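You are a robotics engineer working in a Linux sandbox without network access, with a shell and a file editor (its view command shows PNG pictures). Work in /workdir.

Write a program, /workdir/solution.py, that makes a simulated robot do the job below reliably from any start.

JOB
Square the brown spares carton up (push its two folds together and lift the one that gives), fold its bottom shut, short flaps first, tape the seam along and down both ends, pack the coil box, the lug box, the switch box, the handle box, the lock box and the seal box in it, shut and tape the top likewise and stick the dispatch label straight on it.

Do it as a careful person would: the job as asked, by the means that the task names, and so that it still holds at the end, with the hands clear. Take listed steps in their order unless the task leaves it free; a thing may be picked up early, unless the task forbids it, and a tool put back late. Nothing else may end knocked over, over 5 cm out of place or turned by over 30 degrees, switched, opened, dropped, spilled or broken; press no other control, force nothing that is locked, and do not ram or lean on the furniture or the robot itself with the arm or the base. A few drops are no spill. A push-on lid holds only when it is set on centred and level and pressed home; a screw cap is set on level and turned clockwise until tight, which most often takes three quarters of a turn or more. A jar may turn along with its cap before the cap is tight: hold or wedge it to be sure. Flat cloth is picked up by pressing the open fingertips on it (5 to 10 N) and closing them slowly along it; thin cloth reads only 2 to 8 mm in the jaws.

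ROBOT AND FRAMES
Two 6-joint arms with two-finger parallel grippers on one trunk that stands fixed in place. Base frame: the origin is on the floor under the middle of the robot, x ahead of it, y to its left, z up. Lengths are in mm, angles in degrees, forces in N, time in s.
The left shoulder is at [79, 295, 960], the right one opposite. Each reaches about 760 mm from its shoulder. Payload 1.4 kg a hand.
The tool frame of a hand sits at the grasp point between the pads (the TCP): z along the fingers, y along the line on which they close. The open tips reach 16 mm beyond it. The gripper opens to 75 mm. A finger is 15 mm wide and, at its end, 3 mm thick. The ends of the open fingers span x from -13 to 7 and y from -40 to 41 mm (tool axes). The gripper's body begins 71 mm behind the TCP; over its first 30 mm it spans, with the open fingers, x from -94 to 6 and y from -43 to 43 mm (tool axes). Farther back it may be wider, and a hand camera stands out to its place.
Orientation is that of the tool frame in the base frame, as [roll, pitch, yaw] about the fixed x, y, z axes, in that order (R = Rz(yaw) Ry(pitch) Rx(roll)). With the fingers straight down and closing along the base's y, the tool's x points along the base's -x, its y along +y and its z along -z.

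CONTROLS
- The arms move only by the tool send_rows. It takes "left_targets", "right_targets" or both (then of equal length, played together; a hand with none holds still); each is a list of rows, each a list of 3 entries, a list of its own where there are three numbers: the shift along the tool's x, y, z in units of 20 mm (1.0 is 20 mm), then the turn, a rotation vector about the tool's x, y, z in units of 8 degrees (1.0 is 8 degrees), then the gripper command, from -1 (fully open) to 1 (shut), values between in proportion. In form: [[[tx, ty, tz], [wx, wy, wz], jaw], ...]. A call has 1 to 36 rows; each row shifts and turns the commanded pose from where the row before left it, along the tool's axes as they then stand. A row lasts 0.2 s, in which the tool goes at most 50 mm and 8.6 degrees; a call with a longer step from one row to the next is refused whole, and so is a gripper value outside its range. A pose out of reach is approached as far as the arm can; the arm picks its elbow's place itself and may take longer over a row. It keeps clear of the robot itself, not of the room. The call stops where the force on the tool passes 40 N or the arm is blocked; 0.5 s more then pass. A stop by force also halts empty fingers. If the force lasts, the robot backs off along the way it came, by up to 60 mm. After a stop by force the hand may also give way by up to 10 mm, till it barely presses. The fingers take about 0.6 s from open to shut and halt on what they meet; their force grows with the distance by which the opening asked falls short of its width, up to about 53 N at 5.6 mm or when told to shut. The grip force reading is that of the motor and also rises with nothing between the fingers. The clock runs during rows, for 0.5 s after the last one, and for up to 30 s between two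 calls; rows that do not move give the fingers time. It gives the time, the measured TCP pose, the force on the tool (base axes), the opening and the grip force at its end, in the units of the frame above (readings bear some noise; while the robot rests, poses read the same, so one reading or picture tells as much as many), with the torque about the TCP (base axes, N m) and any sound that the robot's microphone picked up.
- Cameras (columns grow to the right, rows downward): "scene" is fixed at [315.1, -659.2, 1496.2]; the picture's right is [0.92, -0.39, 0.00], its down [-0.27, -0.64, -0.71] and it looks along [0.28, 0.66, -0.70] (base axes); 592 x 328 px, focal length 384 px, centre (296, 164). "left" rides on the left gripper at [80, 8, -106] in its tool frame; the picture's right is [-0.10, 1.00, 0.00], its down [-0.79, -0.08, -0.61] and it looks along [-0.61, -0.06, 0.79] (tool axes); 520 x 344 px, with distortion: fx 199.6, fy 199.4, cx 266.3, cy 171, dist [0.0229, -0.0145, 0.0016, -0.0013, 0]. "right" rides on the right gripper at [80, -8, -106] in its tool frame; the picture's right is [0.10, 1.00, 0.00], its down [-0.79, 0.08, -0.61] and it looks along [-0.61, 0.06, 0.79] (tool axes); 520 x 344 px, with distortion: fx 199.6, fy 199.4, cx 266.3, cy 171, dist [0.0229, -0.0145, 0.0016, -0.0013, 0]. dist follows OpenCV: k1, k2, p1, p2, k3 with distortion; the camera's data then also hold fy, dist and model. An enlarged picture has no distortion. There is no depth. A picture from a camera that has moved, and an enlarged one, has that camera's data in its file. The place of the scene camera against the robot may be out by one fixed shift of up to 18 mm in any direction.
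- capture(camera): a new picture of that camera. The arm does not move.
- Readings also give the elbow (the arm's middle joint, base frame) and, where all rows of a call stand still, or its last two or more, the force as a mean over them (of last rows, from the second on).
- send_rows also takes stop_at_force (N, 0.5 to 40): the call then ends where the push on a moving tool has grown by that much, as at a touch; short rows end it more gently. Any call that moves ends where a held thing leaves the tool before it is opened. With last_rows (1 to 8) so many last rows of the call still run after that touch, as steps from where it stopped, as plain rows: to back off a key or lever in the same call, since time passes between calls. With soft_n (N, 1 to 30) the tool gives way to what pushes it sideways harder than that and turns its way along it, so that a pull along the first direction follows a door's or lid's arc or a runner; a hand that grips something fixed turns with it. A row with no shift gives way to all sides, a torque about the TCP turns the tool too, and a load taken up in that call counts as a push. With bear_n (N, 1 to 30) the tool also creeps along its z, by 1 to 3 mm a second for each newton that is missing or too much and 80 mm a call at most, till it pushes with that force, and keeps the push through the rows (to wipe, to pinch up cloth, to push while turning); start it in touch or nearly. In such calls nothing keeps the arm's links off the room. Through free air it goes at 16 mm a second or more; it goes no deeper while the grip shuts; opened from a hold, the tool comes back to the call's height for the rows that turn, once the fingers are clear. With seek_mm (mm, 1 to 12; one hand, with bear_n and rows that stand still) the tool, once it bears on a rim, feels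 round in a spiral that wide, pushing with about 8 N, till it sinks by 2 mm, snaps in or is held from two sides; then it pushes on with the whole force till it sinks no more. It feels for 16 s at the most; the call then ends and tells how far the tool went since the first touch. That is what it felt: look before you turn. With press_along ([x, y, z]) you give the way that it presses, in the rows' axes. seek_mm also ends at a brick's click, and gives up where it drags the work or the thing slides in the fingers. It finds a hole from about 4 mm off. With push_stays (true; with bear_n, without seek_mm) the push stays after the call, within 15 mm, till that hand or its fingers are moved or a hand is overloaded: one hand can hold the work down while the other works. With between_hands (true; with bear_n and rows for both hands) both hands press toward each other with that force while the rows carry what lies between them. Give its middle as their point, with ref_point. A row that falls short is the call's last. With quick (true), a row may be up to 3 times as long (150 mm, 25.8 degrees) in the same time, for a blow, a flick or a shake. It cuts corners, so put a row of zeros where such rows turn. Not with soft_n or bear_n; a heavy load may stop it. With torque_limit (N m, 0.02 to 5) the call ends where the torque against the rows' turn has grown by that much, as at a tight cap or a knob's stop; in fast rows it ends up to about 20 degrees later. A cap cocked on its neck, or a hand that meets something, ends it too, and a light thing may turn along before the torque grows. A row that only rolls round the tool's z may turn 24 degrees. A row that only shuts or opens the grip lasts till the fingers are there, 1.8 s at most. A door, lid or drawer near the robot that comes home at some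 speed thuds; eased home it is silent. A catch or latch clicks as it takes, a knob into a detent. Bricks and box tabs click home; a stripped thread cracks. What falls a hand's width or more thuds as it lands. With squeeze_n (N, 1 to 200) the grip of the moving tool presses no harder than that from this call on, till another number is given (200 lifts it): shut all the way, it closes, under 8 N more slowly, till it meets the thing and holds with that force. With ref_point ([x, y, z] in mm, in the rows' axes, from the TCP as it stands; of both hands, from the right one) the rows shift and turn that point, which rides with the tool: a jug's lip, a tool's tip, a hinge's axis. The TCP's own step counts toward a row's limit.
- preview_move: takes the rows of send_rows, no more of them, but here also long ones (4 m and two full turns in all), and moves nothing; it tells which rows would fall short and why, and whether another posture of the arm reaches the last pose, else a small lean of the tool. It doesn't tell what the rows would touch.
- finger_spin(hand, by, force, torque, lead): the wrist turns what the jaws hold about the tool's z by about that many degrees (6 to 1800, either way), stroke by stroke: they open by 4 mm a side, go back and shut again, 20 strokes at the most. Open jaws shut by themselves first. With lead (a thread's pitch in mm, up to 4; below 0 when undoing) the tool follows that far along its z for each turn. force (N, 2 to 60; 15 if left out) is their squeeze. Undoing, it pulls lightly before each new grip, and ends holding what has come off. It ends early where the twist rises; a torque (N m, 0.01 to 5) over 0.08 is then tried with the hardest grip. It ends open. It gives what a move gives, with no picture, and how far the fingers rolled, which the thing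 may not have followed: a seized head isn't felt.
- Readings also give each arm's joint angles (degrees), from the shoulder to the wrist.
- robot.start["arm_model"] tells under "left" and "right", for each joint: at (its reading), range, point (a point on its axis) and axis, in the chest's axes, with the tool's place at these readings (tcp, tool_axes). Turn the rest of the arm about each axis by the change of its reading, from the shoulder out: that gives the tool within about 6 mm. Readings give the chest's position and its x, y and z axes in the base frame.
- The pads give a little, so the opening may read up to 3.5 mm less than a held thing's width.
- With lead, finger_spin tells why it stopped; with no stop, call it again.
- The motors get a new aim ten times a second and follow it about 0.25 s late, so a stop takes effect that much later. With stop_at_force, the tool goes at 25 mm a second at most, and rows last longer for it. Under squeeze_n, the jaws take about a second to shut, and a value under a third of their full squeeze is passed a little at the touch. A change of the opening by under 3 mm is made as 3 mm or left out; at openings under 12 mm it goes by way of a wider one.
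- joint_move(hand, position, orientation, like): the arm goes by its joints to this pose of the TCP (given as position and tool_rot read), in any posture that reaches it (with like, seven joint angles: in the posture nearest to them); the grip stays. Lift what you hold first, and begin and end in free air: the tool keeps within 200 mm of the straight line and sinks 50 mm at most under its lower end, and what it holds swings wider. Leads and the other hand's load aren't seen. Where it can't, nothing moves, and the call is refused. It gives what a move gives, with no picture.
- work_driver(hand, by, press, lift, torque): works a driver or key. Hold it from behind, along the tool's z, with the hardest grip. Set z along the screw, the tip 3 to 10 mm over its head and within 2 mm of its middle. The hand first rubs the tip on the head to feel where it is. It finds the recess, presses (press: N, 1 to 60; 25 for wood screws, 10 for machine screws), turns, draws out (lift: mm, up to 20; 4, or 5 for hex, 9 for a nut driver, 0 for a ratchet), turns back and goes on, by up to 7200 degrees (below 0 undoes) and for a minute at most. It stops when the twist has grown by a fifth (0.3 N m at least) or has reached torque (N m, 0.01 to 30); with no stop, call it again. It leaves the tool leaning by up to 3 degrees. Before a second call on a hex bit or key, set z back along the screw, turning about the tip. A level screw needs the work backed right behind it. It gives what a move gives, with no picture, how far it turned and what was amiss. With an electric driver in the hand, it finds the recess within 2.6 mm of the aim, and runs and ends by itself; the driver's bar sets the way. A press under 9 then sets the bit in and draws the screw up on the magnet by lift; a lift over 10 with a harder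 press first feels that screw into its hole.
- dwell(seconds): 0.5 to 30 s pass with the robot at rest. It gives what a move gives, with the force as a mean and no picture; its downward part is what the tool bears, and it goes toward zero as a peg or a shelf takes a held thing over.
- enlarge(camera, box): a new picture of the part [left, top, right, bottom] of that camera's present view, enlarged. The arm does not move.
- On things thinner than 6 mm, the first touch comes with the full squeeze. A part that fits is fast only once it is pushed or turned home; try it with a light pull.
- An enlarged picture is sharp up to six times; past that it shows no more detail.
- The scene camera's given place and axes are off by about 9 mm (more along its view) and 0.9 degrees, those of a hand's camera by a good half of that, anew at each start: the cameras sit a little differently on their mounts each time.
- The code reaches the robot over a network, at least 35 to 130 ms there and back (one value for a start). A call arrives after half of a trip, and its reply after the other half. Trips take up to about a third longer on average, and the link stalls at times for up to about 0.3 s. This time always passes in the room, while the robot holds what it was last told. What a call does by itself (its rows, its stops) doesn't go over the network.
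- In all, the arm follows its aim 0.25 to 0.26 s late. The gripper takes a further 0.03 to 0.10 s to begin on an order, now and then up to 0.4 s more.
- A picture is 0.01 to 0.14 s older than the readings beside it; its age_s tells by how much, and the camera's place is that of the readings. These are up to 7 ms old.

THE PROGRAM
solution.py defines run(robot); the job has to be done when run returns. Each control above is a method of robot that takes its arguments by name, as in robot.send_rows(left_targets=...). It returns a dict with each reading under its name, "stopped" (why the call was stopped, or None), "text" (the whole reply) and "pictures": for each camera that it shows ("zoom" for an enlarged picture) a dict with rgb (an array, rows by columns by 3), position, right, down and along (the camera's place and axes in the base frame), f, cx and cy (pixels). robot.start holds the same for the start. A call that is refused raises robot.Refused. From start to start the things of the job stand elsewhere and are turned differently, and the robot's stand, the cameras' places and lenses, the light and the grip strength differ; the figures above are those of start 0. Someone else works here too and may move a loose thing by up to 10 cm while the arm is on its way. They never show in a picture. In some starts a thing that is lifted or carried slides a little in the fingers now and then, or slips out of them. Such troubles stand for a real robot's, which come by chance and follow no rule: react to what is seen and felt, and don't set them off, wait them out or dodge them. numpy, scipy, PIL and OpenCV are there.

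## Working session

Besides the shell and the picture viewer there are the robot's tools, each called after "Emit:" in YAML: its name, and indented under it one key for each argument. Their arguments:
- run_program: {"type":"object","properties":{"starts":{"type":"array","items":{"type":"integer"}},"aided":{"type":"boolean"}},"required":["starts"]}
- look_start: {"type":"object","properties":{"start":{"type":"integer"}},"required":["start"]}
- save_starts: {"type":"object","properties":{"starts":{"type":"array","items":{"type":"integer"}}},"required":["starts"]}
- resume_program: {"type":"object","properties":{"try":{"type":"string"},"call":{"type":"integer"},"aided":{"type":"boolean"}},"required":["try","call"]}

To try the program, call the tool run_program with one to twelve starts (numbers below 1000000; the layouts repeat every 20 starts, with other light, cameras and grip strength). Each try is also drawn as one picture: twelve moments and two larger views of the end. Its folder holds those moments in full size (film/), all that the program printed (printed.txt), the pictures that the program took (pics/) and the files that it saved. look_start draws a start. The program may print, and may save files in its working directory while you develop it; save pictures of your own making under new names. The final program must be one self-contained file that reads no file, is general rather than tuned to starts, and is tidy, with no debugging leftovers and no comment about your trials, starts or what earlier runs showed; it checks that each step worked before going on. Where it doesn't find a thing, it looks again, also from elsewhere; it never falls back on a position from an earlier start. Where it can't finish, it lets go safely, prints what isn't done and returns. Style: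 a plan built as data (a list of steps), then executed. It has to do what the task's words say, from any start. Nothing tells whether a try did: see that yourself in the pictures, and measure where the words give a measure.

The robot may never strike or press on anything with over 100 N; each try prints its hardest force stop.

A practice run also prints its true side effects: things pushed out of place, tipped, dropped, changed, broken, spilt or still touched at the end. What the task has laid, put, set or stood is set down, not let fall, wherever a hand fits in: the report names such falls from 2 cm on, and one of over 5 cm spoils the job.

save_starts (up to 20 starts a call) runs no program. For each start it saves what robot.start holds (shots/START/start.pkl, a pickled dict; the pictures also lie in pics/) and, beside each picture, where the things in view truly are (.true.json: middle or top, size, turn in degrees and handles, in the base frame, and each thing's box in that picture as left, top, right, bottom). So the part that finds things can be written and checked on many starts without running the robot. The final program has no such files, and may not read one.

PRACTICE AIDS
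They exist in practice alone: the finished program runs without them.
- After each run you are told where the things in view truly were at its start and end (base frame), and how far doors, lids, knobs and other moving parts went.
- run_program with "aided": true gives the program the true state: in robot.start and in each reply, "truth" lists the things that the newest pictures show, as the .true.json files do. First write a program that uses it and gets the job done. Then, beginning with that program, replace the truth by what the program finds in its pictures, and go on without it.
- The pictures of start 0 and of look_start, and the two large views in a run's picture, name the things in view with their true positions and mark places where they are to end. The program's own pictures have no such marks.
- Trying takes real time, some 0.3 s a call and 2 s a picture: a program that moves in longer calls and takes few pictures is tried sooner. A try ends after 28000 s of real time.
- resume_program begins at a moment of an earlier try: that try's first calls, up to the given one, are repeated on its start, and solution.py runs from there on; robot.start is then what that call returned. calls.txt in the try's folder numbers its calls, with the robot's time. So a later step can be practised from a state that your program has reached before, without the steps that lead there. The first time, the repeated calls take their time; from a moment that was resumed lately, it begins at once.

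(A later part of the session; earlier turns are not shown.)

Emit:
run_program:
  starts: [1,2,9,10]
  aided: true

```text
start 1: the program ran to its end; ended at 382 s after 205 calls; force stops 0; side effects: none; picture: runs/070_start1/film.png
truly, at the start (base frame, mm): brown spares carton middle [473.0, -253.0, 742.0], turned -69.0 degrees; coil box middle [376.0, 134.0, 759.0], turned -79.0 degrees; brown spares carton inside top [432.0, -269.0, 818.0], turned -69.0 degrees; lug box middle [480.0, -70.0, 757.0], turned 107.0 degrees; switch box middle [493.0, 8.0, 755.0], turned 84.0 degrees; handle box middle [289.0, 201.0, 754.0], turned 7.0 degrees; lock box middle [527.0, 136.0, 753.0], turned -146.0 degrees; seal box middle [388.0, -55.0, 752.0], turned -110.0 degrees; dispatch label middle [644.0, -12.0, 815.0], turned -64.0 degrees; brown spares carton left bottom flap middle [381.0, -251.0, 748.0], turned to 0.0 degrees (shut 90.0, open 0.0); brown spares carton front bottom flap middle [391.0, -286.0, 742.0], turned to 0.0 degrees (shut 90.0, open 0.0); brown spares carton left wall middle [460.0, -221.0, 748.0], turned to 2.0 degrees (shut 90.0, open 0.0); brown spares carton back bottom flap middle [445.0, -425.0, 751.0], turned to 0.0 degrees (shut 90.0, open 0.0); brown spares carton left top flap middle [540.0, -190.0, 748.0], turned to 0.0 degrees (shut 90.0, open 0.0); brown spares carton front top flap middle [556.0, -221.0, 742.0], turned to 0.0 degrees (shut 90.0, open 0.0); brown spares carton back wall middle [528.0, -393.0, 751.0], turned to 178.0 degrees (shut 90.0, open 0.0)
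truly, at the end (base frame, mm): brown spares carton middle [329.0, -141.0, 866.0], turned -93.0 degrees; coil box middle [376.0, 134.0, 759.0], turned -79.0 degrees; brown spares carton inside top [406.0, -145.0, 911.0], turned -93.0 degrees; lug box middle [475.0, 220.0, 757.0], turned -1.0 degrees; switch box middle [329.0, 297.0, 755.0], turned 140.0 degrees; handle box middle [289.0, 201.0, 754.0], turned 7.0 degrees; lock box middle [527.0, 136.0, 753.0], turned -146.0 degrees; seal box middle [375.0, 223.0, 752.0], turned 0.0 degrees; dispatch label middle [644.0, -12.0, 815.0], turned -64.0 degrees; brown spares carton front bottom flap middle [330.0, -141.0, 955.0], turned to 0.3 degrees (shut 90.0, open 0.0); brown spares carton right bottom flap middle [401.0, -218.0, 915.0], turned to 87.2 degrees (shut 90.0, open 0.0); brown spares carton right wall middle [400.0, -256.0, 866.0], turned to 91.0 degrees (shut 90.0, open 0.0); brown spares carton back bottom flap middle [483.0, -147.0, 955.0], turned to 0.5 degrees (shut 90.0, open 0.0); brown spares carton left wall middle [413.0, -32.0, 866.0], turned to 91.0 degrees (shut 90.0, open 0.0); brown spares carton left bottom flap middle [411.0, -71.0, 912.0], turned to 92.6 degrees (shut 90.0, open 0.0); brown spares carton right top flap middle [400.0, -256.0, 782.0], turned to -0.0 degrees (shut 90.0, open 0.0)
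truly, parts that move: brown spares carton left bottom flap turns from 90 (shut) to 0 (open) degrees: 0 at the start, 0 to 152.4 on the way, 92.6 at the end; brown spares carton front bottom flap turns from 90 (shut) to 0 (open) degrees: 0 at the start, 0 to 0.3 on the way, 0.3 at the end; brown spares carton left wall turns from 90 (shut) to 0 (open) degrees: 2 at the start, 2 to 102.8 on the way, 91 at the end; brown spares carton back bottom flap turns from 90 (shut) to 0 (open) degrees: 0 at the start, 0 to 0.6 on the way, 0.5 at the end; brown spares carton left top flap turns from 90 (shut) to 0 (open) degrees: 0 at the start, 0 to 0 on the way, 0 at the end; brown spares carton front top flap turns from 90 (shut) to 0 (open) degrees: 0 at the start, 0 to 1.6 on the way, 0.2 at the end; brown spares carton back wall turns from 90 (shut) to 0 (open) degrees: 178 at the start, 45 to 178 on the way, 89 at the end; brown spares carton back top flap turns from 90 (shut) to 0 (open) degrees: 0 at the start, 0 to 0 on the way, 0 at the end
FAILED 8 turn the carton for taping its bottom

start 2: the program ran to its end; ended at 340 s after 200 calls; force stops 0; side effects: none; picture: runs/070_start2/film.png
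truly, at the start (base frame, mm): brown spares carton middle [533.0, -142.0, 742.0], turned -89.0 degrees; coil box middle [425.0, 47.0, 759.0], turned -75.0 degrees; brown spares carton inside top [488.0, -142.0, 818.0], turned -89.0 degrees; lug box middle [541.0, 16.0, 757.0], turned 76.0 degrees; switch box middle [563.0, 116.0, 755.0], turned -78.0 degrees; handle box middle [483.0, 281.0, 754.0], turned -143.0 degrees; lock box middle [474.0, 166.0, 753.0], turned 32.0 degrees; seal box middle [580.0, 278.0, 752.0], turned -9.0 degrees; dispatch label middle [691.0, 117.0, 815.0], turned -68.0 degrees; brown spares carton left bottom flap middle [447.0, -108.0, 748.0], turned to 0.0 degrees (shut 90.0, open 0.0); brown spares carton front bottom flap middle [444.0, -143.0, 742.0], turned to 0.0 degrees (shut 90.0, open 0.0); brown spares carton back bottom flap middle [446.0, -293.0, 751.0], turned to 0.0 degrees (shut 90.0, open 0.0); brown spares carton left wall middle [532.0, -107.0, 748.0], turned to 2.0 degrees (shut 90.0, open 0.0); brown spares carton right bottom flap middle [450.0, -328.0, 744.0], turned to -0.0 degrees (shut 90.0, open 0.0); brown spares carton back wall middle [535.0, -292.0, 751.0], turned to 178.0 degrees (shut 90.0, open 0.0); brown spares carton right wall middle [535.0, -327.0, 744.0], turned to 2.0 degrees (shut 90.0, open 0.0)
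truly, at the end (base frame, mm): brown spares carton middle [383.0, -144.0, 866.0], turned -86.0 degrees; coil box middle [395.0, 251.0, 759.0], turned 0.0 degrees; brown spares carton inside top [460.0, -140.0, 911.0], turned -86.0 degrees; lug box middle [544.0, 198.0, 757.0], turned -1.0 degrees; switch box middle [563.0, 116.0, 755.0], turned -78.0 degrees; handle box middle [483.0, 281.0, 754.0], turned -143.0 degrees; lock box middle [474.0, 166.0, 753.0], turned 32.0 degrees; seal box middle [580.0, 278.0, 752.0], turned -9.0 degrees; dispatch label middle [691.0, 117.0, 815.0], turned -68.0 degrees; brown spares carton front bottom flap middle [382.0, -144.0, 955.0], turned to -1.2 degrees (shut 90.0, open 0.0); brown spares carton right bottom flap middle [466.0, -216.0, 916.0], turned to 85.2 degrees (shut 90.0, open 0.0); brown spares carton right wall middle [467.0, -254.0, 866.0], turned to 87.4 degrees (shut 90.0, open 0.0); brown spares carton left wall middle [453.0, -31.0, 866.0], turned to 87.4 degrees (shut 90.0, open 0.0); brown spares carton left bottom flap middle [454.0, -69.0, 910.0], turned to 94.7 degrees (shut 90.0, open 0.0); brown spares carton back bottom flap middle [537.0, -141.0, 955.0], turned to -1.3 degrees (shut 90.0, open 0.0); brown spares carton front top flap middle [384.0, -144.0, 778.0], turned to 1.7 degrees (shut 90.0, open 0.0)
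truly, parts that move: brown spares carton left bottom flap turns from 90 (shut) to 0 (open) degrees: 0 at the start, 0 to 155.7 on the way, 94.7 at the end; brown spares carton front bottom flap turns from 90 (shut) to 0 (open) degrees: 0 at the start, -6.7 to 0 on the way, -1.2 at the end; brown spares carton back bottom flap turns from 90 (shut) to 0 (open) degrees: 0 at the start, -7.5 to 0 on the way, -1.3 at the end; brown spares carton left wall turns from 90 (shut) to 0 (open) degrees: 2 at the start, 2 to 101.8 on the way, 87.4 at the end; brown spares carton right bottom flap turns from 90 (shut) to 0 (open) degrees: -0 at the start, -0 to 142.3 on the way, 85.2 at the end; brown spares carton back wall turns from 90 (shut) to 0 (open) degrees: 178 at the start, 45 to 178 on the way, 92.6 at the end; brown spares carton right wall turns from 90 (shut) to 0 (open) degrees: 2 at the start, 2 to 135 on the way, 87.4 at the end; brown spares carton left top flap turns from 90 (shut) to 0 (open) degrees: 0 at the start, 0 to 0 on the way, -0 at the end
FAILED 8 turn the carton for taping its bottom

start 9: the program ran to its end; ended at 473 s after 266 calls; force stops 0; side effects: none; picture: runs/070_start9/film.png
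truly, at the start (base frame, mm): brown spares carton middle [477.0, -241.0, 742.0], turned -77.0 degrees; coil box middle [449.0, 150.0, 759.0], turned 6.0 degrees; brown spares carton inside top [434.0, -250.0, 818.0], turned -77.0 degrees; lug box middle [576.0, 98.0, 757.0], turned 117.0 degrees; switch box middle [470.0, -58.0, 755.0], turned 173.0 degrees; handle box middle [336.0, 131.0, 754.0], turned -73.0 degrees; lock box middle [420.0, 55.0, 753.0], turned -129.0 degrees; seal box middle [327.0, -99.0, 752.0], turned 79.0 degrees; dispatch label middle [563.0, -22.0, 815.0], turned -85.0 degrees; brown spares carton left bottom flap middle [387.0, -225.0, 748.0], turned to 0.0 degrees (shut 90.0, open 0.0); brown spares carton front bottom flap middle [391.0, -260.0, 742.0], turned to 0.0 degrees (shut 90.0, open 0.0); brown spares carton left wall middle [470.0, -206.0, 748.0], turned to 2.0 degrees (shut 90.0, open 0.0); brown spares carton back bottom flap middle [424.0, -406.0, 751.0], turned to 0.0 degrees (shut 90.0, open 0.0); brown spares carton back wall middle [510.0, -387.0, 751.0], turned to 178.0 degrees (shut 90.0, open 0.0); brown spares carton left top flap middle [553.0, -188.0, 748.0], turned to 0.0 degrees (shut 90.0, open 0.0); brown spares carton front top flap middle [564.0, -221.0, 742.0], turned to 0.0 degrees (shut 90.0, open 0.0)
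truly, at the end (base frame, mm): brown spares carton middle [303.0, -163.0, 866.0], turned -83.0 degrees; coil box middle [449.0, 150.0, 759.0], turned 6.0 degrees; brown spares carton inside top [380.0, -153.0, 911.0], turned -83.0 degrees; lug box middle [576.0, 98.0, 757.0], turned 117.0 degrees; switch box middle [547.0, 196.0, 755.0], turned 140.0 degrees; handle box middle [336.0, 131.0, 754.0], turned -73.0 degrees; lock box middle [370.0, 221.0, 753.0], turned -121.0 degrees; seal box middle [296.0, 200.0, 752.0], turned 180.0 degrees; dispatch label middle [563.0, -22.0, 815.0], turned -85.0 degrees; brown spares carton front bottom flap middle [303.0, -163.0, 955.0], turned to -1.0 degrees (shut 90.0, open 0.0); brown spares carton right bottom flap middle [391.0, -229.0, 912.0], turned to 92.4 degrees (shut 90.0, open 0.0); brown spares carton right wall middle [394.0, -267.0, 866.0], turned to 87.4 degrees (shut 90.0, open 0.0); brown spares carton back bottom flap middle [457.0, -150.0, 955.0], turned to -1.4 degrees (shut 90.0, open 0.0); brown spares carton left bottom flap middle [369.0, -83.0, 911.0], turned to 93.7 degrees (shut 90.0, open 0.0); brown spares carton left wall middle [366.0, -45.0, 866.0], turned to 87.4 degrees (shut 90.0, open 0.0); brown spares carton front top flap middle [305.0, -162.0, 778.0], turned to 2.2 degrees (shut 90.0, open 0.0)
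truly, parts that move: brown spares carton left bottom flap turns from 90 (shut) to 0 (open) degrees: 0 at the start, 0 to 157.3 on the way, 93.7 at the end; brown spares carton front bottom flap turns from 90 (shut) to 0 (open) degrees: 0 at the start, -8 to 0.4 on the way, -1 at the end; brown spares carton left wall turns from 90 (shut) to 0 (open) degrees: 2 at the start, 2 to 102 on the way, 87.4 at the end; brown spares carton back bottom flap turns from 90 (shut) to 0 (open) degrees: 0 at the start, -9.6 to 0.1 on the way, -1.4 at the end; brown spares carton back wall turns from 90 (shut) to 0 (open) degrees: 178 at the start, 45 to 178 on the way, 92.6 at the end; brown spares carton left top flap turns from 90 (shut) to 0 (open) degrees: 0 at the start, 0 to 0 on the way, 0 at the end; brown spares carton front top flap turns from 90 (shut) to 0 (open) degrees: 0 at the start, 0 to 2.2 on the way, 2.2 at the end; brown spares carton back top flap turns from 90 (shut) to 0 (open) degrees: 0 at the start, 0 to 0 on the way, 0 at the end
FAILED 8 turn the carton for taping its bottom

start 10: the program ran to its end; ended at 417 s after 229 calls; force stops 0; side effects: none; picture: runs/070_start10/film.png
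truly, at the start (base frame, mm): brown spares carton middle [419.0, -220.0, 742.0], turned -73.0 degrees; coil box middle [455.0, 224.0, 759.0], turned -151.0 degrees; brown spares carton inside top [376.0, -233.0, 818.0], turned -73.0 degrees; lug box middle [335.0, 205.0, 757.0], turned 51.0 degrees; switch box middle [329.0, -35.0, 755.0], turned 64.0 degrees; handle box middle [565.0, 228.0, 754.0], turned 178.0 degrees; lock box middle [326.0, 67.0, 753.0], turned -156.0 degrees; seal box middle [410.0, -6.0, 752.0], turned 52.0 degrees; dispatch label middle [556.0, 57.0, 815.0], turned -76.0 degrees; brown spares carton left bottom flap middle [327.0, -211.0, 748.0], turned to 0.0 degrees (shut 90.0, open 0.0); brown spares carton front bottom flap middle [334.0, -246.0, 742.0], turned to 0.0 degrees (shut 90.0, open 0.0); brown spares carton left wall middle [409.0, -187.0, 748.0], turned to 2.0 degrees (shut 90.0, open 0.0); brown spares carton back bottom flap middle [377.0, -389.0, 751.0], turned to 0.0 degrees (shut 90.0, open 0.0); brown spares carton back wall middle [462.0, -364.0, 751.0], turned to 178.0 degrees (shut 90.0, open 0.0); brown spares carton left top flap middle [490.0, -162.0, 748.0], turned to 0.0 degrees (shut 90.0, open 0.0); brown spares carton front top flap middle [504.0, -195.0, 742.0], turned to 0.0 degrees (shut 90.0, open 0.0)
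truly, at the end (base frame, mm): brown spares carton middle [392.0, -231.0, 866.0], turned -27.0 degrees; coil box middle [455.0, 224.0, 759.0], turned -151.0 degrees; brown spares carton inside top [428.0, -163.0, 911.0], turned -27.0 degrees; lug box middle [335.0, 205.0, 757.0], turned 51.0 degrees; switch box middle [401.0, 126.0, 755.0], turned -1.0 degrees; handle box middle [565.0, 228.0, 754.0], turned 178.0 degrees; lock box middle [301.0, 127.0, 753.0], turned -20.0 degrees; seal box middle [301.0, 297.0, 752.0], turned 20.0 degrees; dispatch label middle [556.0, 57.0, 815.0], turned -76.0 degrees; brown spares carton front bottom flap middle [392.0, -232.0, 955.0], turned to -1.4 degrees (shut 90.0, open 0.0); brown spares carton left bottom flap middle [364.0, -132.0, 911.0], turned to 93.4 degrees (shut 90.0, open 0.0); brown spares carton left wall middle [331.0, -113.0, 866.0], turned to 87.4 degrees (shut 90.0, open 0.0); brown spares carton right bottom flap middle [497.0, -197.0, 913.0], turned to 89.9 degrees (shut 90.0, open 0.0); brown spares carton back bottom flap middle [469.0, -97.0, 955.0], turned to -1.3 degrees (shut 90.0, open 0.0); brown spares carton front top flap middle [392.0, -231.0, 778.0], turned to 0.3 degrees (shut 90.0, open 0.0); brown spares carton left top flap middle [331.0, -113.0, 782.0], turned to 0.0 degrees (shut 90.0, open 0.0)
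truly, parts that move: brown spares carton left bottom flap turns from 90 (shut) to 0 (open) degrees: 0 at the start, 0 to 155.2 on the way, 93.4 at the end; brown spares carton front bottom flap turns from 90 (shut) to 0 (open) degrees: 0 at the start, -1.6 to 0.5 on the way, -1.4 at the end; brown spares carton left wall turns from 90 (shut) to 0 (open) degrees: 2 at the start, 2 to 101.8 on the way, 87.4 at the end; brown spares carton back bottom flap turns from 90 (shut) to 0 (open) degrees: 0 at the start, -2 to 0 on the way, -1.3 at the end; brown spares carton back wall turns from 90 (shut) to 0 (open) degrees: 178 at the start, 45 to 178 on the way, 92.6 at the end; brown spares carton left top flap turns from 90 (shut) to 0 (open) degrees: 0 at the start, 0 to 0 on the way, 0 at the end; brown spares carton front top flap turns from 90 (shut) to 0 (open) degrees: 0 at the start, 0 to 1.5 on the way, 0.3 at the end; brown spares carton back top flap turns from 90 (shut) to 0 (open) degrees: 0 at the start, 0 to 0 on the way, 0 at the end
FAILED 8 turn the carton for taping its bottom
```

```bash
cd /workdir/dev; N=60 W=170 ./sm | awk '!s[substr($0,1,60)]++' | grep -v AGAIN
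```

```text
# 070_start1
== 8 turn the carton for taping its bottom  #193
   NO WAY l  cost0.00 margin(62,64,64,64,63,56,46,29,11,11,11,8) q6 =99 table=161 own(58,28,28,28,28,28,28,28,28,28,28,58) sep=116
   NO WAY r  cost0.10 margin(19,17,17,18,31,32,26,24,8,12,12,0) q4 =99 table=86 own(37,9,9,9,9,9,9,9,9,9,9,37) sep=449
   EXC act Trouble('there is no way to take the carton by its ends') #193 ['lift_over', 'carry', 'needed']
   seen (411,-146,-92) corner 91  (0,95,0,95) | true lb=92 lw=91 rb=87 c(329,-141,866) -93 90
   NOT OK
   NO WAY r  cost0.10 margin(19,17,17,19,31,32,26,24,8,12,12,0) q4 =99 table=86 own(37,9,9,9,9,9,9,9,9,9,9,37) sep=449
   seen (411,-146,-93) corner 91  (0,95,0,95) | true lb=92 lw=91 rb=87 c(329,-141,866) -93 90
   seen (411,-145,-93) corner 91  (0,95,0,95) | true lb=92 lw=91 rb=87 c(329,-141,866) -93 90
   NO WAY r  cost0.10 margin(19,16,16,18,31,32,26,24,8,12,12,0) q4 =99 table=86 own(37,9,9,9,9,9,9,9,9,9,9,37) sep=449
FAILED
# 070_start10
== 8 turn the carton for taping its bottom  #204
   seen (414,-162,-28) corner 88  (0,79,0,100) | true bb=-1 fb=-1 lb=93 lw=87 rb=89 c(392,-231,866) -27 90
   NO WAY l  cost0.10 margin(16,21,21,25,26,28,29,31,29,29,29,25) q4 switch=28 table=39 own(43,16,16,16,16,16,16,16,16,16,16,43) sep=263
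   NO WAY r  cost0.10 margin(-13,3,3,0,3,6,10,13,16,19,19,9) q4 =99 table=94 own(41,12,12,12,12,12,12,12,12,12,12,41) sep=455
   NO WAY l  cost0.10 margin(17,21,21,26,27,28,29,31,29,29,29,25) q4 switch=28 table=39 own(43,16,16,16,16,16,16,16,16,16,16,43) sep=264
   NO WAY r  cost0.10 margin(-10,4,4,1,4,7,10,13,16,19,19,9) q4 =99 table=94 own(41,12,12,12,12,12,12,12,12,12,12,41) sep=455
# 070_start2
== 8 turn the carton for taping its bottom  #188
   NO WAY l  cost0.00 margin(61,62,62,62,70,57,44,30,15,15,15,13) q6 =99 table=163 own(59,29,29,29,29,29,29,29,29,29,29,59) sep=165
   NO WAY r  cost0.10 margin(31,28,28,29,36,27,21,18,12,15,15,-1) q4 =99 table=67 own(43,15,15,15,15,15,15,15,15,15,15,43) sep=442
   seen (457,-144,-86) corner 87  (0,84,0,98) | true bb=-1 fb=-1 ft=1 lb=94 lw=87 rb=85 c(383,-144,866) -86 90
   seen (457,-145,-86) corner 87  (0,84,0,98) | true bb=-1 fb=-1 ft=1 lb=94 lw=87 rb=85 c(383,-144,866) -86 90
# 070_start9
== 2 slide the flat carton into reach  #98
   seen (427,-314,-110) corner 2 lying (0,0,0,0) | true lw=2 c(459,-241,742) -110 0
   NO WAY l  cost0.02 margin(47,47,47,47,63,56,48,48,48,48) q3 label=18 table=-5 own(54,26,26,26,36,43,92,92,92,124) sep=216
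   NO WAY r  cost-0.15 margin(35,43,43,43,49,54,55,55,55,48) q4 =99 table=57 own(95,45,45,45,45,45,45,45,45,95) sep=386
   NO WAY l  cost0.02 margin(47,47,47,47,62,58,53,53,53,53) q3 label=18 table=-5 own(54,26,26,26,35,38,72,72,72,107) sep=217
   NO WAY r  cost-0.15 margin(35,43,43,43,49,53,57,57,57,47) q4 =99 table=57 own(95,45,45,45,45,45,45,45,45,95) sep=395
   seen (390,-283,-104) corner 2 lying (0,0,0,0) | true lw=2 c(414,-209,742) -104 0
   seen (354,-255,-94) corner 2 lying (0,0,0,0) | true lw=2 c(364,-179,742) -94 0
== 6 turn its bottom up  #191
   NO WAY l  cost0.05 margin(33,39,39,40,54,61,42,23,3,8,8,8) q4 label=60 table=97 own(44,15,15,15,15,15,15,15,15,14,14,44) sep=266
   NO WAY r  cost0.00 margin(15,8,8,9,24,41,35,21,9,15,15,11) q3 =99 table=38 own(57,27,27,27,27,27,27,27,27,26,26,56) sep=450
   seen (328,-159,-89) corner 92 lying (0,0,0,0) | true lw=92 c(332,-162,742) -89 0
   NO WAY r  cost0.00 margin(15,8,8,9,25,41,35,21,9,15,15,11) q3 =99 table=37 own(57,27,27,27,27,27,27,27,27,26,26,56) sep=450
== 8 turn the carton for taping its bottom  #254
   NO WAY l  cost0.00 margin(51,56,56,58,54,51,39,27,13,13,13,10) q6 =99 table=161 own(58,29,29,29,29,29,29,29,29,29,29,58) sep=121
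   NO WAY r  cost0.10 margin(25,20,20,22,33,28,25,24,8,11,11,-1) q4 =99 table=86 own(46,17,17,17,17,17,17,17,17,17,17,46) sep=450
   seen (377,-156,-82) corner 85  (0,70,0,100) | true bb=-1 fb=-1 ft=2 lb=93 lw=87 rb=92 c(303,-163,866) -83 90
   seen (377,-154,-82) corner 85  (0,70,0,100) | true bb=-1 fb=-1 ft=2 lb=93 lw=87 rb=92 c(303,-163,866) -83 90
   NO WAY l  cost0.00 margin(50,56,56,58,54,51,39,27,13,13,13,10) q6 =99 table=161 own(58,29,29,29,29,29,29,29,29,29,29,58) sep=121
   NO WAY r  cost0.10 margin(24,20,20,22,33,28,25,24,8,11,11,-1) q4 =99 table=86 own(46,17,17,17,17,17,17,17,17,17,17,46) sep=450
```

```bash
cd /workdir/dev; wc -l src/*.py *.py; ls /workdir; ls /workdir/runs 2>/dev/null | tail -5
```

```text
   145 src/10_geometry.py
   330 src/20_arm.py
   175 src/25_things.py
   140 src/30_camera.py
   155 src/35_finding.py
   144 src/37_calibration.py
   227 src/40_job.py
   196 src/50_boxes.py
   302 src/60_carton.py
   246 src/70_taping.py
    76 src/75_packing.py
   129 src/80_label.py
   112 src/90_plan.py
    58 L.py
    22 b.py
    45 ba0.py
    54 ba1.py
     9 body.py
    30 dry.py
    28 dry2.py
    18 e1.py
    24 e10.py
    23 e11.py
    26 e12.py
    20 e13.py
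    20 e14.py
    24 e15.py
    15 e16.py
    27 e2.py
    19 e3.py
    12 e4.py
    27 e5.py
    22 e6.py
    36 e7.py
    22 e8.py
    25 e9.py
    14 ed.py
     9 f1.py
    32 feas.py
    27 fmap.py
    16 g1.py
    16 g2.py
    16 g3.py
    21 go.py
    13 kin.py
    40 lay.py
   158 lib0.py
    16 mont.py
     3 mv.py
    34 ortho0.py
    31 p1.py
    20 p2.py
    13 s1.py
     8 t1.py
    38 t2.py
    17 t3.py
    13 t4.py
     3 t_.py
    72 tail.py
    18 why.py
     6 x_.py
     2 y_.py
  3639 total
dev
log.pkl
pics
runs
shots
solution.py
start0
069_start4
070_start1
070_start10
070_start2
070_start9
```

```bash
cd /workdir/dev; cat src/60_carton.py
```

```text
# ------------------------------------------------------------------------------------------ erecting the carton

ACROSS = -90.0      # the carton's yaw for most of the work
CREASE_TIME = 12    # seconds for which a crease is held to make it set
# Where the hands reach the carton best at each stage, and how far its middle has to be from the table's edge.
STATIONS = {'opening': (Carton(390, -230, ACROSS), 75),
            'turning': (Carton(400, -145, ACROSS, 90), 95),
            'packing': (Carton(385, -65, ACROSS, 90, False, 90), 85),
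            'taping': (Carton(428, -140, -34, 90, False, 90, 90, 90, 90, 90), 85)}


def see_carton(job, guesses=(), **steps):
    """Look at the carton from rest and fit its place and the named angles, from the best first guess on."""
    job.rest()
    evidence = Evidence(job.look(job.carton, 70), 'carton', 'table pale dark')
    carton = evidence.fit([job.carton, *guesses], x=12, y=12, yaw=4, **steps)
    if evidence.support(carton) < 0.8:
        raise Trouble('the carton is not where it should be')
    job.things['carton'] = carton
    return carton


def suitability(job, station, near):
    """How much room there is for a station's work, boxes aside, where a thing stands; far below 0 if there is none."""
    place, trial = STATIONS[station][0].moved_to(near.x, near.y, near.yaw), copy(job)
    fixtures = {'gun': job.gun_place, **{name: job.things[name] for name in ('feeder', 'label', 'card')}}
    trial.things, trial.held_gun, shapes, ways = {**fixtures, 'carton': place}, HeldGun(Pose()), [place], []
    if station == 'opening':
        shapes += [place.bent(90), place.bent(145), job.carton.towards(place, 0.6)]
        ways = [([way for way in opening_ways(trial, 0) if way.arm is arm], ['carton']) for arm in job.arms]
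    if station == 'taping':
        ways = [(peeling_ways(trial, fixtures['label']), ['feeder', 'label']), ([rubbing_way(trial, 0)], ['carton'])]
        ways += [(rolling_ways(trial, stretch), ['carton', 'gun']) for stretch in STRETCHES.values()]
    room = min(fixture.room([shape.hull for shape in shapes]) for fixture in fixtures.values())
    return min([1, 0.5 + room / 50 - 9 * (room < 4)] + [2 * trial.merit(*each) for each in ways])


def choose_station(job, station):
    """The place on the table nearest to the best one that is still suitable if it is missed a little."""
    wanted, inset = STATIONS[station]
    spots = [(max(wanted.x + x, job.edge + inset), wanted.y + y) for x in range(0, -75, -10) for y in range(-70, 50, 10)]
    best, best_worth = None, -np.inf
    for detour, x, y in sorted({(norm(vec(x - wanted.x, y - wanted.y)) / 100, x, y) for x, y in spots}):
        if 1 - detour > best_worth:
            worth = min(suitability(job, station, Thing(x + miss, y - miss, wanted.yaw)) for miss in (-8, 8)) - detour
            if worth > best_worth:
                best, best_worth = wanted.moved_to(x, y, wanted.yaw), worth
    return best


def is_at_station(job, station, length, angle):
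    carton, place = job.carton, job.stations[station]
    return carton.is_near(place, 8, 3) or carton.is_near(place, length, angle) and suitability(job, station, carton) > -5


def slide_ways(job, share):
    """Ways to draw the flat carton a share of the way to its station with a fingertip of each hand."""
    feet = [job.carton.towards(job.stations['opening'], each).foot for each in np.linspace(0, share, 4)]
    for arm, along, near, lean in itertools.product(job.arms, (60, 100, 140), (40, -20, -95), (0, 10, 25, 40, 55)):
        spot = vec(-arm.side * along - 25, near, 2 * BOARD)
        R = feet[0].R.T @ fingers(bearing(arm, feet[0](spot)), lean)
        drag = (feet[-1](spot) - feet[0](spot)) / (norm(feet[-1](spot) - feet[0](spot)) + 5)
        touch, end = (Aim.against(foot(spot), foot.R @ R, -Z, 7) for foot in (feet[0], feet[-1]))
        stroke = [Aim.against(foot(spot), foot.R @ R, -Z, 7, 5.5 * drag) for foot in feet]
        aims = [touch.relaxed().shifted(50 * Z), touch.relaxed(), touch, *stroke, end, end.relaxed(),
                end.relaxed().shifted(50 * Z)]
        yield Way(arm, aims, cost=lean / 150 - along / 400)


def slide_flat(job):
    """The fingers go a little farther than the carton is to go, since it creeps back under them."""
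    carton, goal = see_carton(job), job.stations['opening']
    creep = min(25 / (carton.foot.distance(goal.foot) @ (1, 2) + 1), 0.6)
    pairs = (job.choose_pair(slide_ways(job, share), ['carton']) for share in (1 + creep, 1, 0.6))
    pair = needed(next(filter(None, pairs), None), 'slide the carton')
    job.begin(*pair)
    job.follow(pair, 1, speed=14)
    job.things['carton'] = carton.towards(goal, 0.8)


def flat_in_place(job):
    see_carton(job)
    return is_at_station(job, 'opening', 25, 6)


def wedge_ways(job, pushes):
    """Ways for the left fingertips to lie on the table against the left fold and meet some pushes there."""
    carton, inward = job.carton, job.carton.foot.R[:, 0]
    crease = carton.foot((-WIDTH / 2 * cos(carton.corner) - LENGTH / 2 - 2, 0, 2))
    for toe in (0, 12, 25):
        R = fingers(carton.yaw + toe, 45, 90)
        aims = [Aim.at(crease - 20 * inward + 35 * Z, R), Aim.at(crease - 15 * inward, R), Aim.at(crease, R, -1 * Z)]
        yield Way(job.left, aims + [Aim.at(crease, R, push * inward - (3 + push / 4) * Z) for push in pushes], cost=toe / 100)


def opening_ways(job, force):
    """Ways to hold the left fold while the right one is pushed towards it and lifted.

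    The push only opens the carton if it meets the lower layer on the left and the upper one on the right,
    so the right fingers lean back a little.
    """
    carton, along = job.carton, job.carton.foot.R[:, 0]
    stages = [(2, 10), (9, 12), (9, force), (14, 20), (20, 12), (40, 7), (60, 5), (80, 4), (98, 4)]    # angle, push
    if carton.corner > 9:
        stages = [(carton.corner, 1)] + [stage for stage in stages if stage[0] > carton.corner + 5]
    yield from wedge_ways(job, [push for _, push in stages])
    pivot = carton.foot((LENGTH / 2 - WIDTH / 2 * cos(carton.corner)) * X)
    tips = [pivot + (WIDTH * cos(angle) + 5 + 6 * sin(angle)) * along + max(0.85 * WIDTH * sin(angle) - 3, 1) * Z
            for angle, _ in stages]
    for lean in (0, 10, 20):
        R = spin(along, lean) @ fingers(carton.yaw + 180, -4, -90)
        part = TIP + 9 * min(lean, 1) * X
        aims = [Aim.at(tips[0] + shift, R, part=part) for shift in (20 * along + 35 * Z, 20 * along, ZERO)]
        aims += [Aim.at(tip, R, -push * along, part) for tip, (_, push) in zip(tips, stages)]
        yield Way(job.right, aims, cost=lean / 100)


def open_up(job):
    if job.attempt and job.carton.corner < 9 and not flat_in_place(job):
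        slide_flat(job)
        see_carton(job)
    pair = needed(job.choose_pair(opening_ways(job, min(25 + 3 * job.attempt, 32)), ['carton']), 'reach both folds')
    job.begin(*pair)
    job.follow(pair, 1, speed=9)
    job.rig.wait(CREASE_TIME)
    left, right = (way.aims for way in pair)
    aside = right[-3].relaxed().shifted(60 * job.carton.foot.R[:, 0])
    job.rig.move({job.right: [right[-2], right[-3].relaxed(), aside], job.left: [left[2], left[2], left[0]]}, 12)
    job.things['carton'] = job.carton.bent(60)


def opened(job):
    return see_carton(job, [job.carton.bent(corner) for corner in (2, 20, 40, 80)], corner=8).corner > 38


def bending_ways(job, angles):
    """Ways to lay the side of the right fingers on the raised fold and lead the walls through some angles."""
    carton, along = job.carton, job.carton.foot.R[:, 0]
    pivot = carton.foot((LENGTH / 2 - WIDTH / 2 * cos(carton.corner) + 2, 0, BOARD + 2))
    folds = [pivot + WIDTH * (cos(angle) * along + sin(angle) * Z) for angle in angles]
    pushes = np.interp(angles, (50, 90, 115, 140), (4, 1.5, 0, -1.5))
    for toe in (0, 15, 30):
        R, side = fingers(carton.yaw + toe, 38, 90), vec(-5, 9, -6)
        aims = [Aim.at(fold, R, -5 * Z - push * along, side) for fold, push in zip(folds, pushes)]
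        first, last = aims[0].relaxed(), aims[-1].relaxed()
        yield Way(job.right, [first.shifted(25 * (along + Z)), first, *aims[:-1], last, last.shifted(30 * (along + Z))],
                  cost=toe / 100)


def overbend(job):
    """Lean the walls past upright, so that they spring back square."""
    carton = job.carton
    wedge = job.choose(wedge_ways(job, [2]), ['carton']) if carton.corner < 75 else None
    if wedge:
        job.begin(wedge)
        job.follow([wedge], 1)
    angles = [*np.linspace(carton.corner, 92, 3), 115, job.wall_bend, 115, 90]
    scenes = [carton.bent(angle).blocks() for angle in angles[:1] * 2 + angles + angles[-1:]]
    way = needed(job.choose(bending_ways(job, angles), ['carton'], scenes), 'reach the top of the carton')
    job.begin(way)
    job.follow([way], 1, 5, speed=9)
    job.things['carton'] = carton.bent(90)
    if wedge:
        job.follow([wedge], 0, 1)
        job.rest(job.left)
    job.follow([way], 5, 7, speed=9)
    job.rig.wait(CREASE_TIME)
    job.follow([way], 7, speed=9)


def square(job):
    short = 90 - see_carton(job, corner=6).corner
    job.wall_bend = min(job.wall_bend + short, 152)
    return abs(short) < 4


# ---------------------------------------------------------------------------------- turning and folding the carton

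def carry_ways(job, poses):
    """Ways to squeeze the carton's end walls between the edges of two fingertips and take it through some poses."""
    lifts = [ZERO] + [job.carton_weight / 2 * Z] * (len(poses) - 2) + [ZERO]
    for arm, phase, lean, flip in itertools.product(job.arms, range(0, 360, 4), (38, 33, 28), (0, 180)):
        own = spin(X, phase) @ spin(Y, arm.side * lean) @ spin(Z, 90 + flip)
        aims = [Aim.against(pose(-arm.side * (LENGTH / 2 + BOARD) * X), pose.R @ own, arm.side * pose.R[:, 0],
                            3 + job.carton_weight, lift) for pose, lift in zip(poses, lifts)]
        first, last = aims[0].relaxed(), aims[-1].relaxed()
        before, after = (-arm.side * pose.R[:, 0] for pose in (poses[0], poses[-1]))
        yield Way(arm, [first.shifted(30 * before), first, *aims, last, last.shifted(30 * after)], cost=(38 - lean) / 100)


def carry(job, end, settle=0):
    """Carry the carton just above the table till its middle has the pose `end`.

    It does the last `settle` degrees of a tilt by itself as it is set down.
    """
    carton = job.carton
    start, turned = carton.middle, end @ Pose(R=spin(X, settle))
    aloft = [start.towards(turned, share) for share in np.linspace(0, 1, 6)]
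    lows = [min(block.corners()[:, 2].min() for block in carton.blocks(pose)) for pose in aloft]
    aloft = [pose.shifted((TABLE + 18 - low) * Z) for pose, low in zip(aloft, lows)]
    scenes = [carton.blocks(pose) for pose in [start] * 3 + aloft + [end] * 3]
    ways = carry_ways(job, [start, *aloft, turned])
    pair = needed(job.choose_pair(ways, ['carton'], scenes), 'take the carton by its ends')
    job.begin(*pair)
    job.follow(pair, 1, 3, speed=10)
    job.rig.track({way.arm: way.aims[3:-3] for way in pair}, 10, free=np.outer(Z, Z))
    job.follow(pair, -3, speed=10)


def stand_up(job):
    """Turn the end that faces the robot up."""
    goal = replace(at_station(job, 'turning'), lying=False)
    carry(job, goal.middle, settle=12)
    job.things['carton'] = goal


def standing(job):
    return not see_carton(job, [replace(job.carton, lying=True)], corner=4).lying


def lay_down(job):
    """Tip the taped end away from the robot, so that the open one faces it."""
    goal = replace(job.stations['turning'], lower=90)
    carry(job, goal.middle @ Pose(R=spin(X, 180)), settle=12)
    job.things['carton'] = goal


def lying(job):
    return see_carton(job, [replace(job.stations['turning'], lying=False, **dict.fromkeys(WALLS, 90))]).lying


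def at_station(job, station):
    place = job.stations[station]
    return job.carton.moved_to(place.x, place.y, place.yaw)


def lift_over(job, station):
    goal = at_station(job, station)
    carry(job, goal.middle)
    job.things['carton'] = goal


def arrived(job, station):
    see_carton(job, [at_station(job, other) for other in STATIONS])
    return is_at_station(job, station, 20, 7)


def fold_ways(job, flaps, angles, torque):
    """Ways to push two opposite flaps over with a fingertip each.

    The push lags behind the flaps' turn, so that it does not drive the fingertips down to the creases.
    """
    for (arm, name), toe, lean, roll, straighten in itertools.product(
            zip(job.arms, flaps), range(-75, 76, 25), (25, 38, 50, 62), (0, -45, 45, -90, 90), (0, 28)):
        upright = job.carton.flap(name, 0).R
        start, aims = fingers(atan(upright[1, 1], upright[0, 1]) + toe, lean, roll), []
        for angle in angles:
            flap, reach = job.carton.flap(name, angle), np.interp(angle, (30, 90), (63, 55))
            R = spin(upright[:, 0], -straighten * angle / angles[-1]) @ start
            push = job.carton.flap(name, angle - np.interp(angle, (30, 90), (20, 0))).R[:, 1]
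            aims.append(Aim.against(flap((0, -BOARD / 2, reach)), R, push, torque * 1000 / reach * (angle > angles[0])))
        clear = aims[0].shifted(-25 * job.carton.flap(name, angles[0]).R[:, 1])
        yield Way(arm, [clear] + aims, cost=abs(toe) / 300 + abs(lean - 50) / 200, note=(toe, lean, roll, straighten))


def fold(job, flaps, angle, torque):
    """Fold two opposite flaps over together and hold them there till their creases have set."""
    angles = np.linspace(min(getattr(job.carton, name) for name in flaps), angle, 6)
    scenes = [replace(job.carton, **dict.fromkeys(flaps, each)).blocks() for each in (angles[0], *angles)]
    pair = needed(job.choose_pair(fold_ways(job, flaps, angles, torque), ['carton'], scenes), 'reach the flaps')
    job.begin(*pair)
    job.rig.track({way.arm: way.aims[1:] + way.aims[-1:] for way in pair}, 7)
    job.rig.wait(CREASE_TIME)
    springs_to = np.flatnonzero(angles > 0.5 * angle)[0]
    back = {way.arm: [aim.relaxed() for aim in way.aims[-2:springs_to:-1]] for way in pair}
    job.rig.move({arm: aims + [aims[-1].shifted(-45 * aims[-1].pose.R[:, 2])] for arm, aims in back.items()}, 9)
    job.update_carton(**dict.fromkeys(flaps, 0.6 * angle))


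def fold_short(job):
    fold(job, ('left', 'right'), 140 if job.packed else 146, 0.27)


def short_folded(job):
    led_through = min(job.carton.left, job.carton.right) > 80
    carton = see_carton(job, left=20, right=20)
    return led_through and min(carton.left, carton.right) > 65


def fold_long(job):
    if job.attempt and max(job.carton.front, job.carton.back) < 25:
        job.update_carton(left=50, right=50)
        fold_short(job)
        see_carton(job)
    fold(job, ('back', 'front'), 90, 0.45)


def long_folded(job):
    carton = see_carton(job, front=16, back=16)
    return min(carton.front, carton.back) > 42
```

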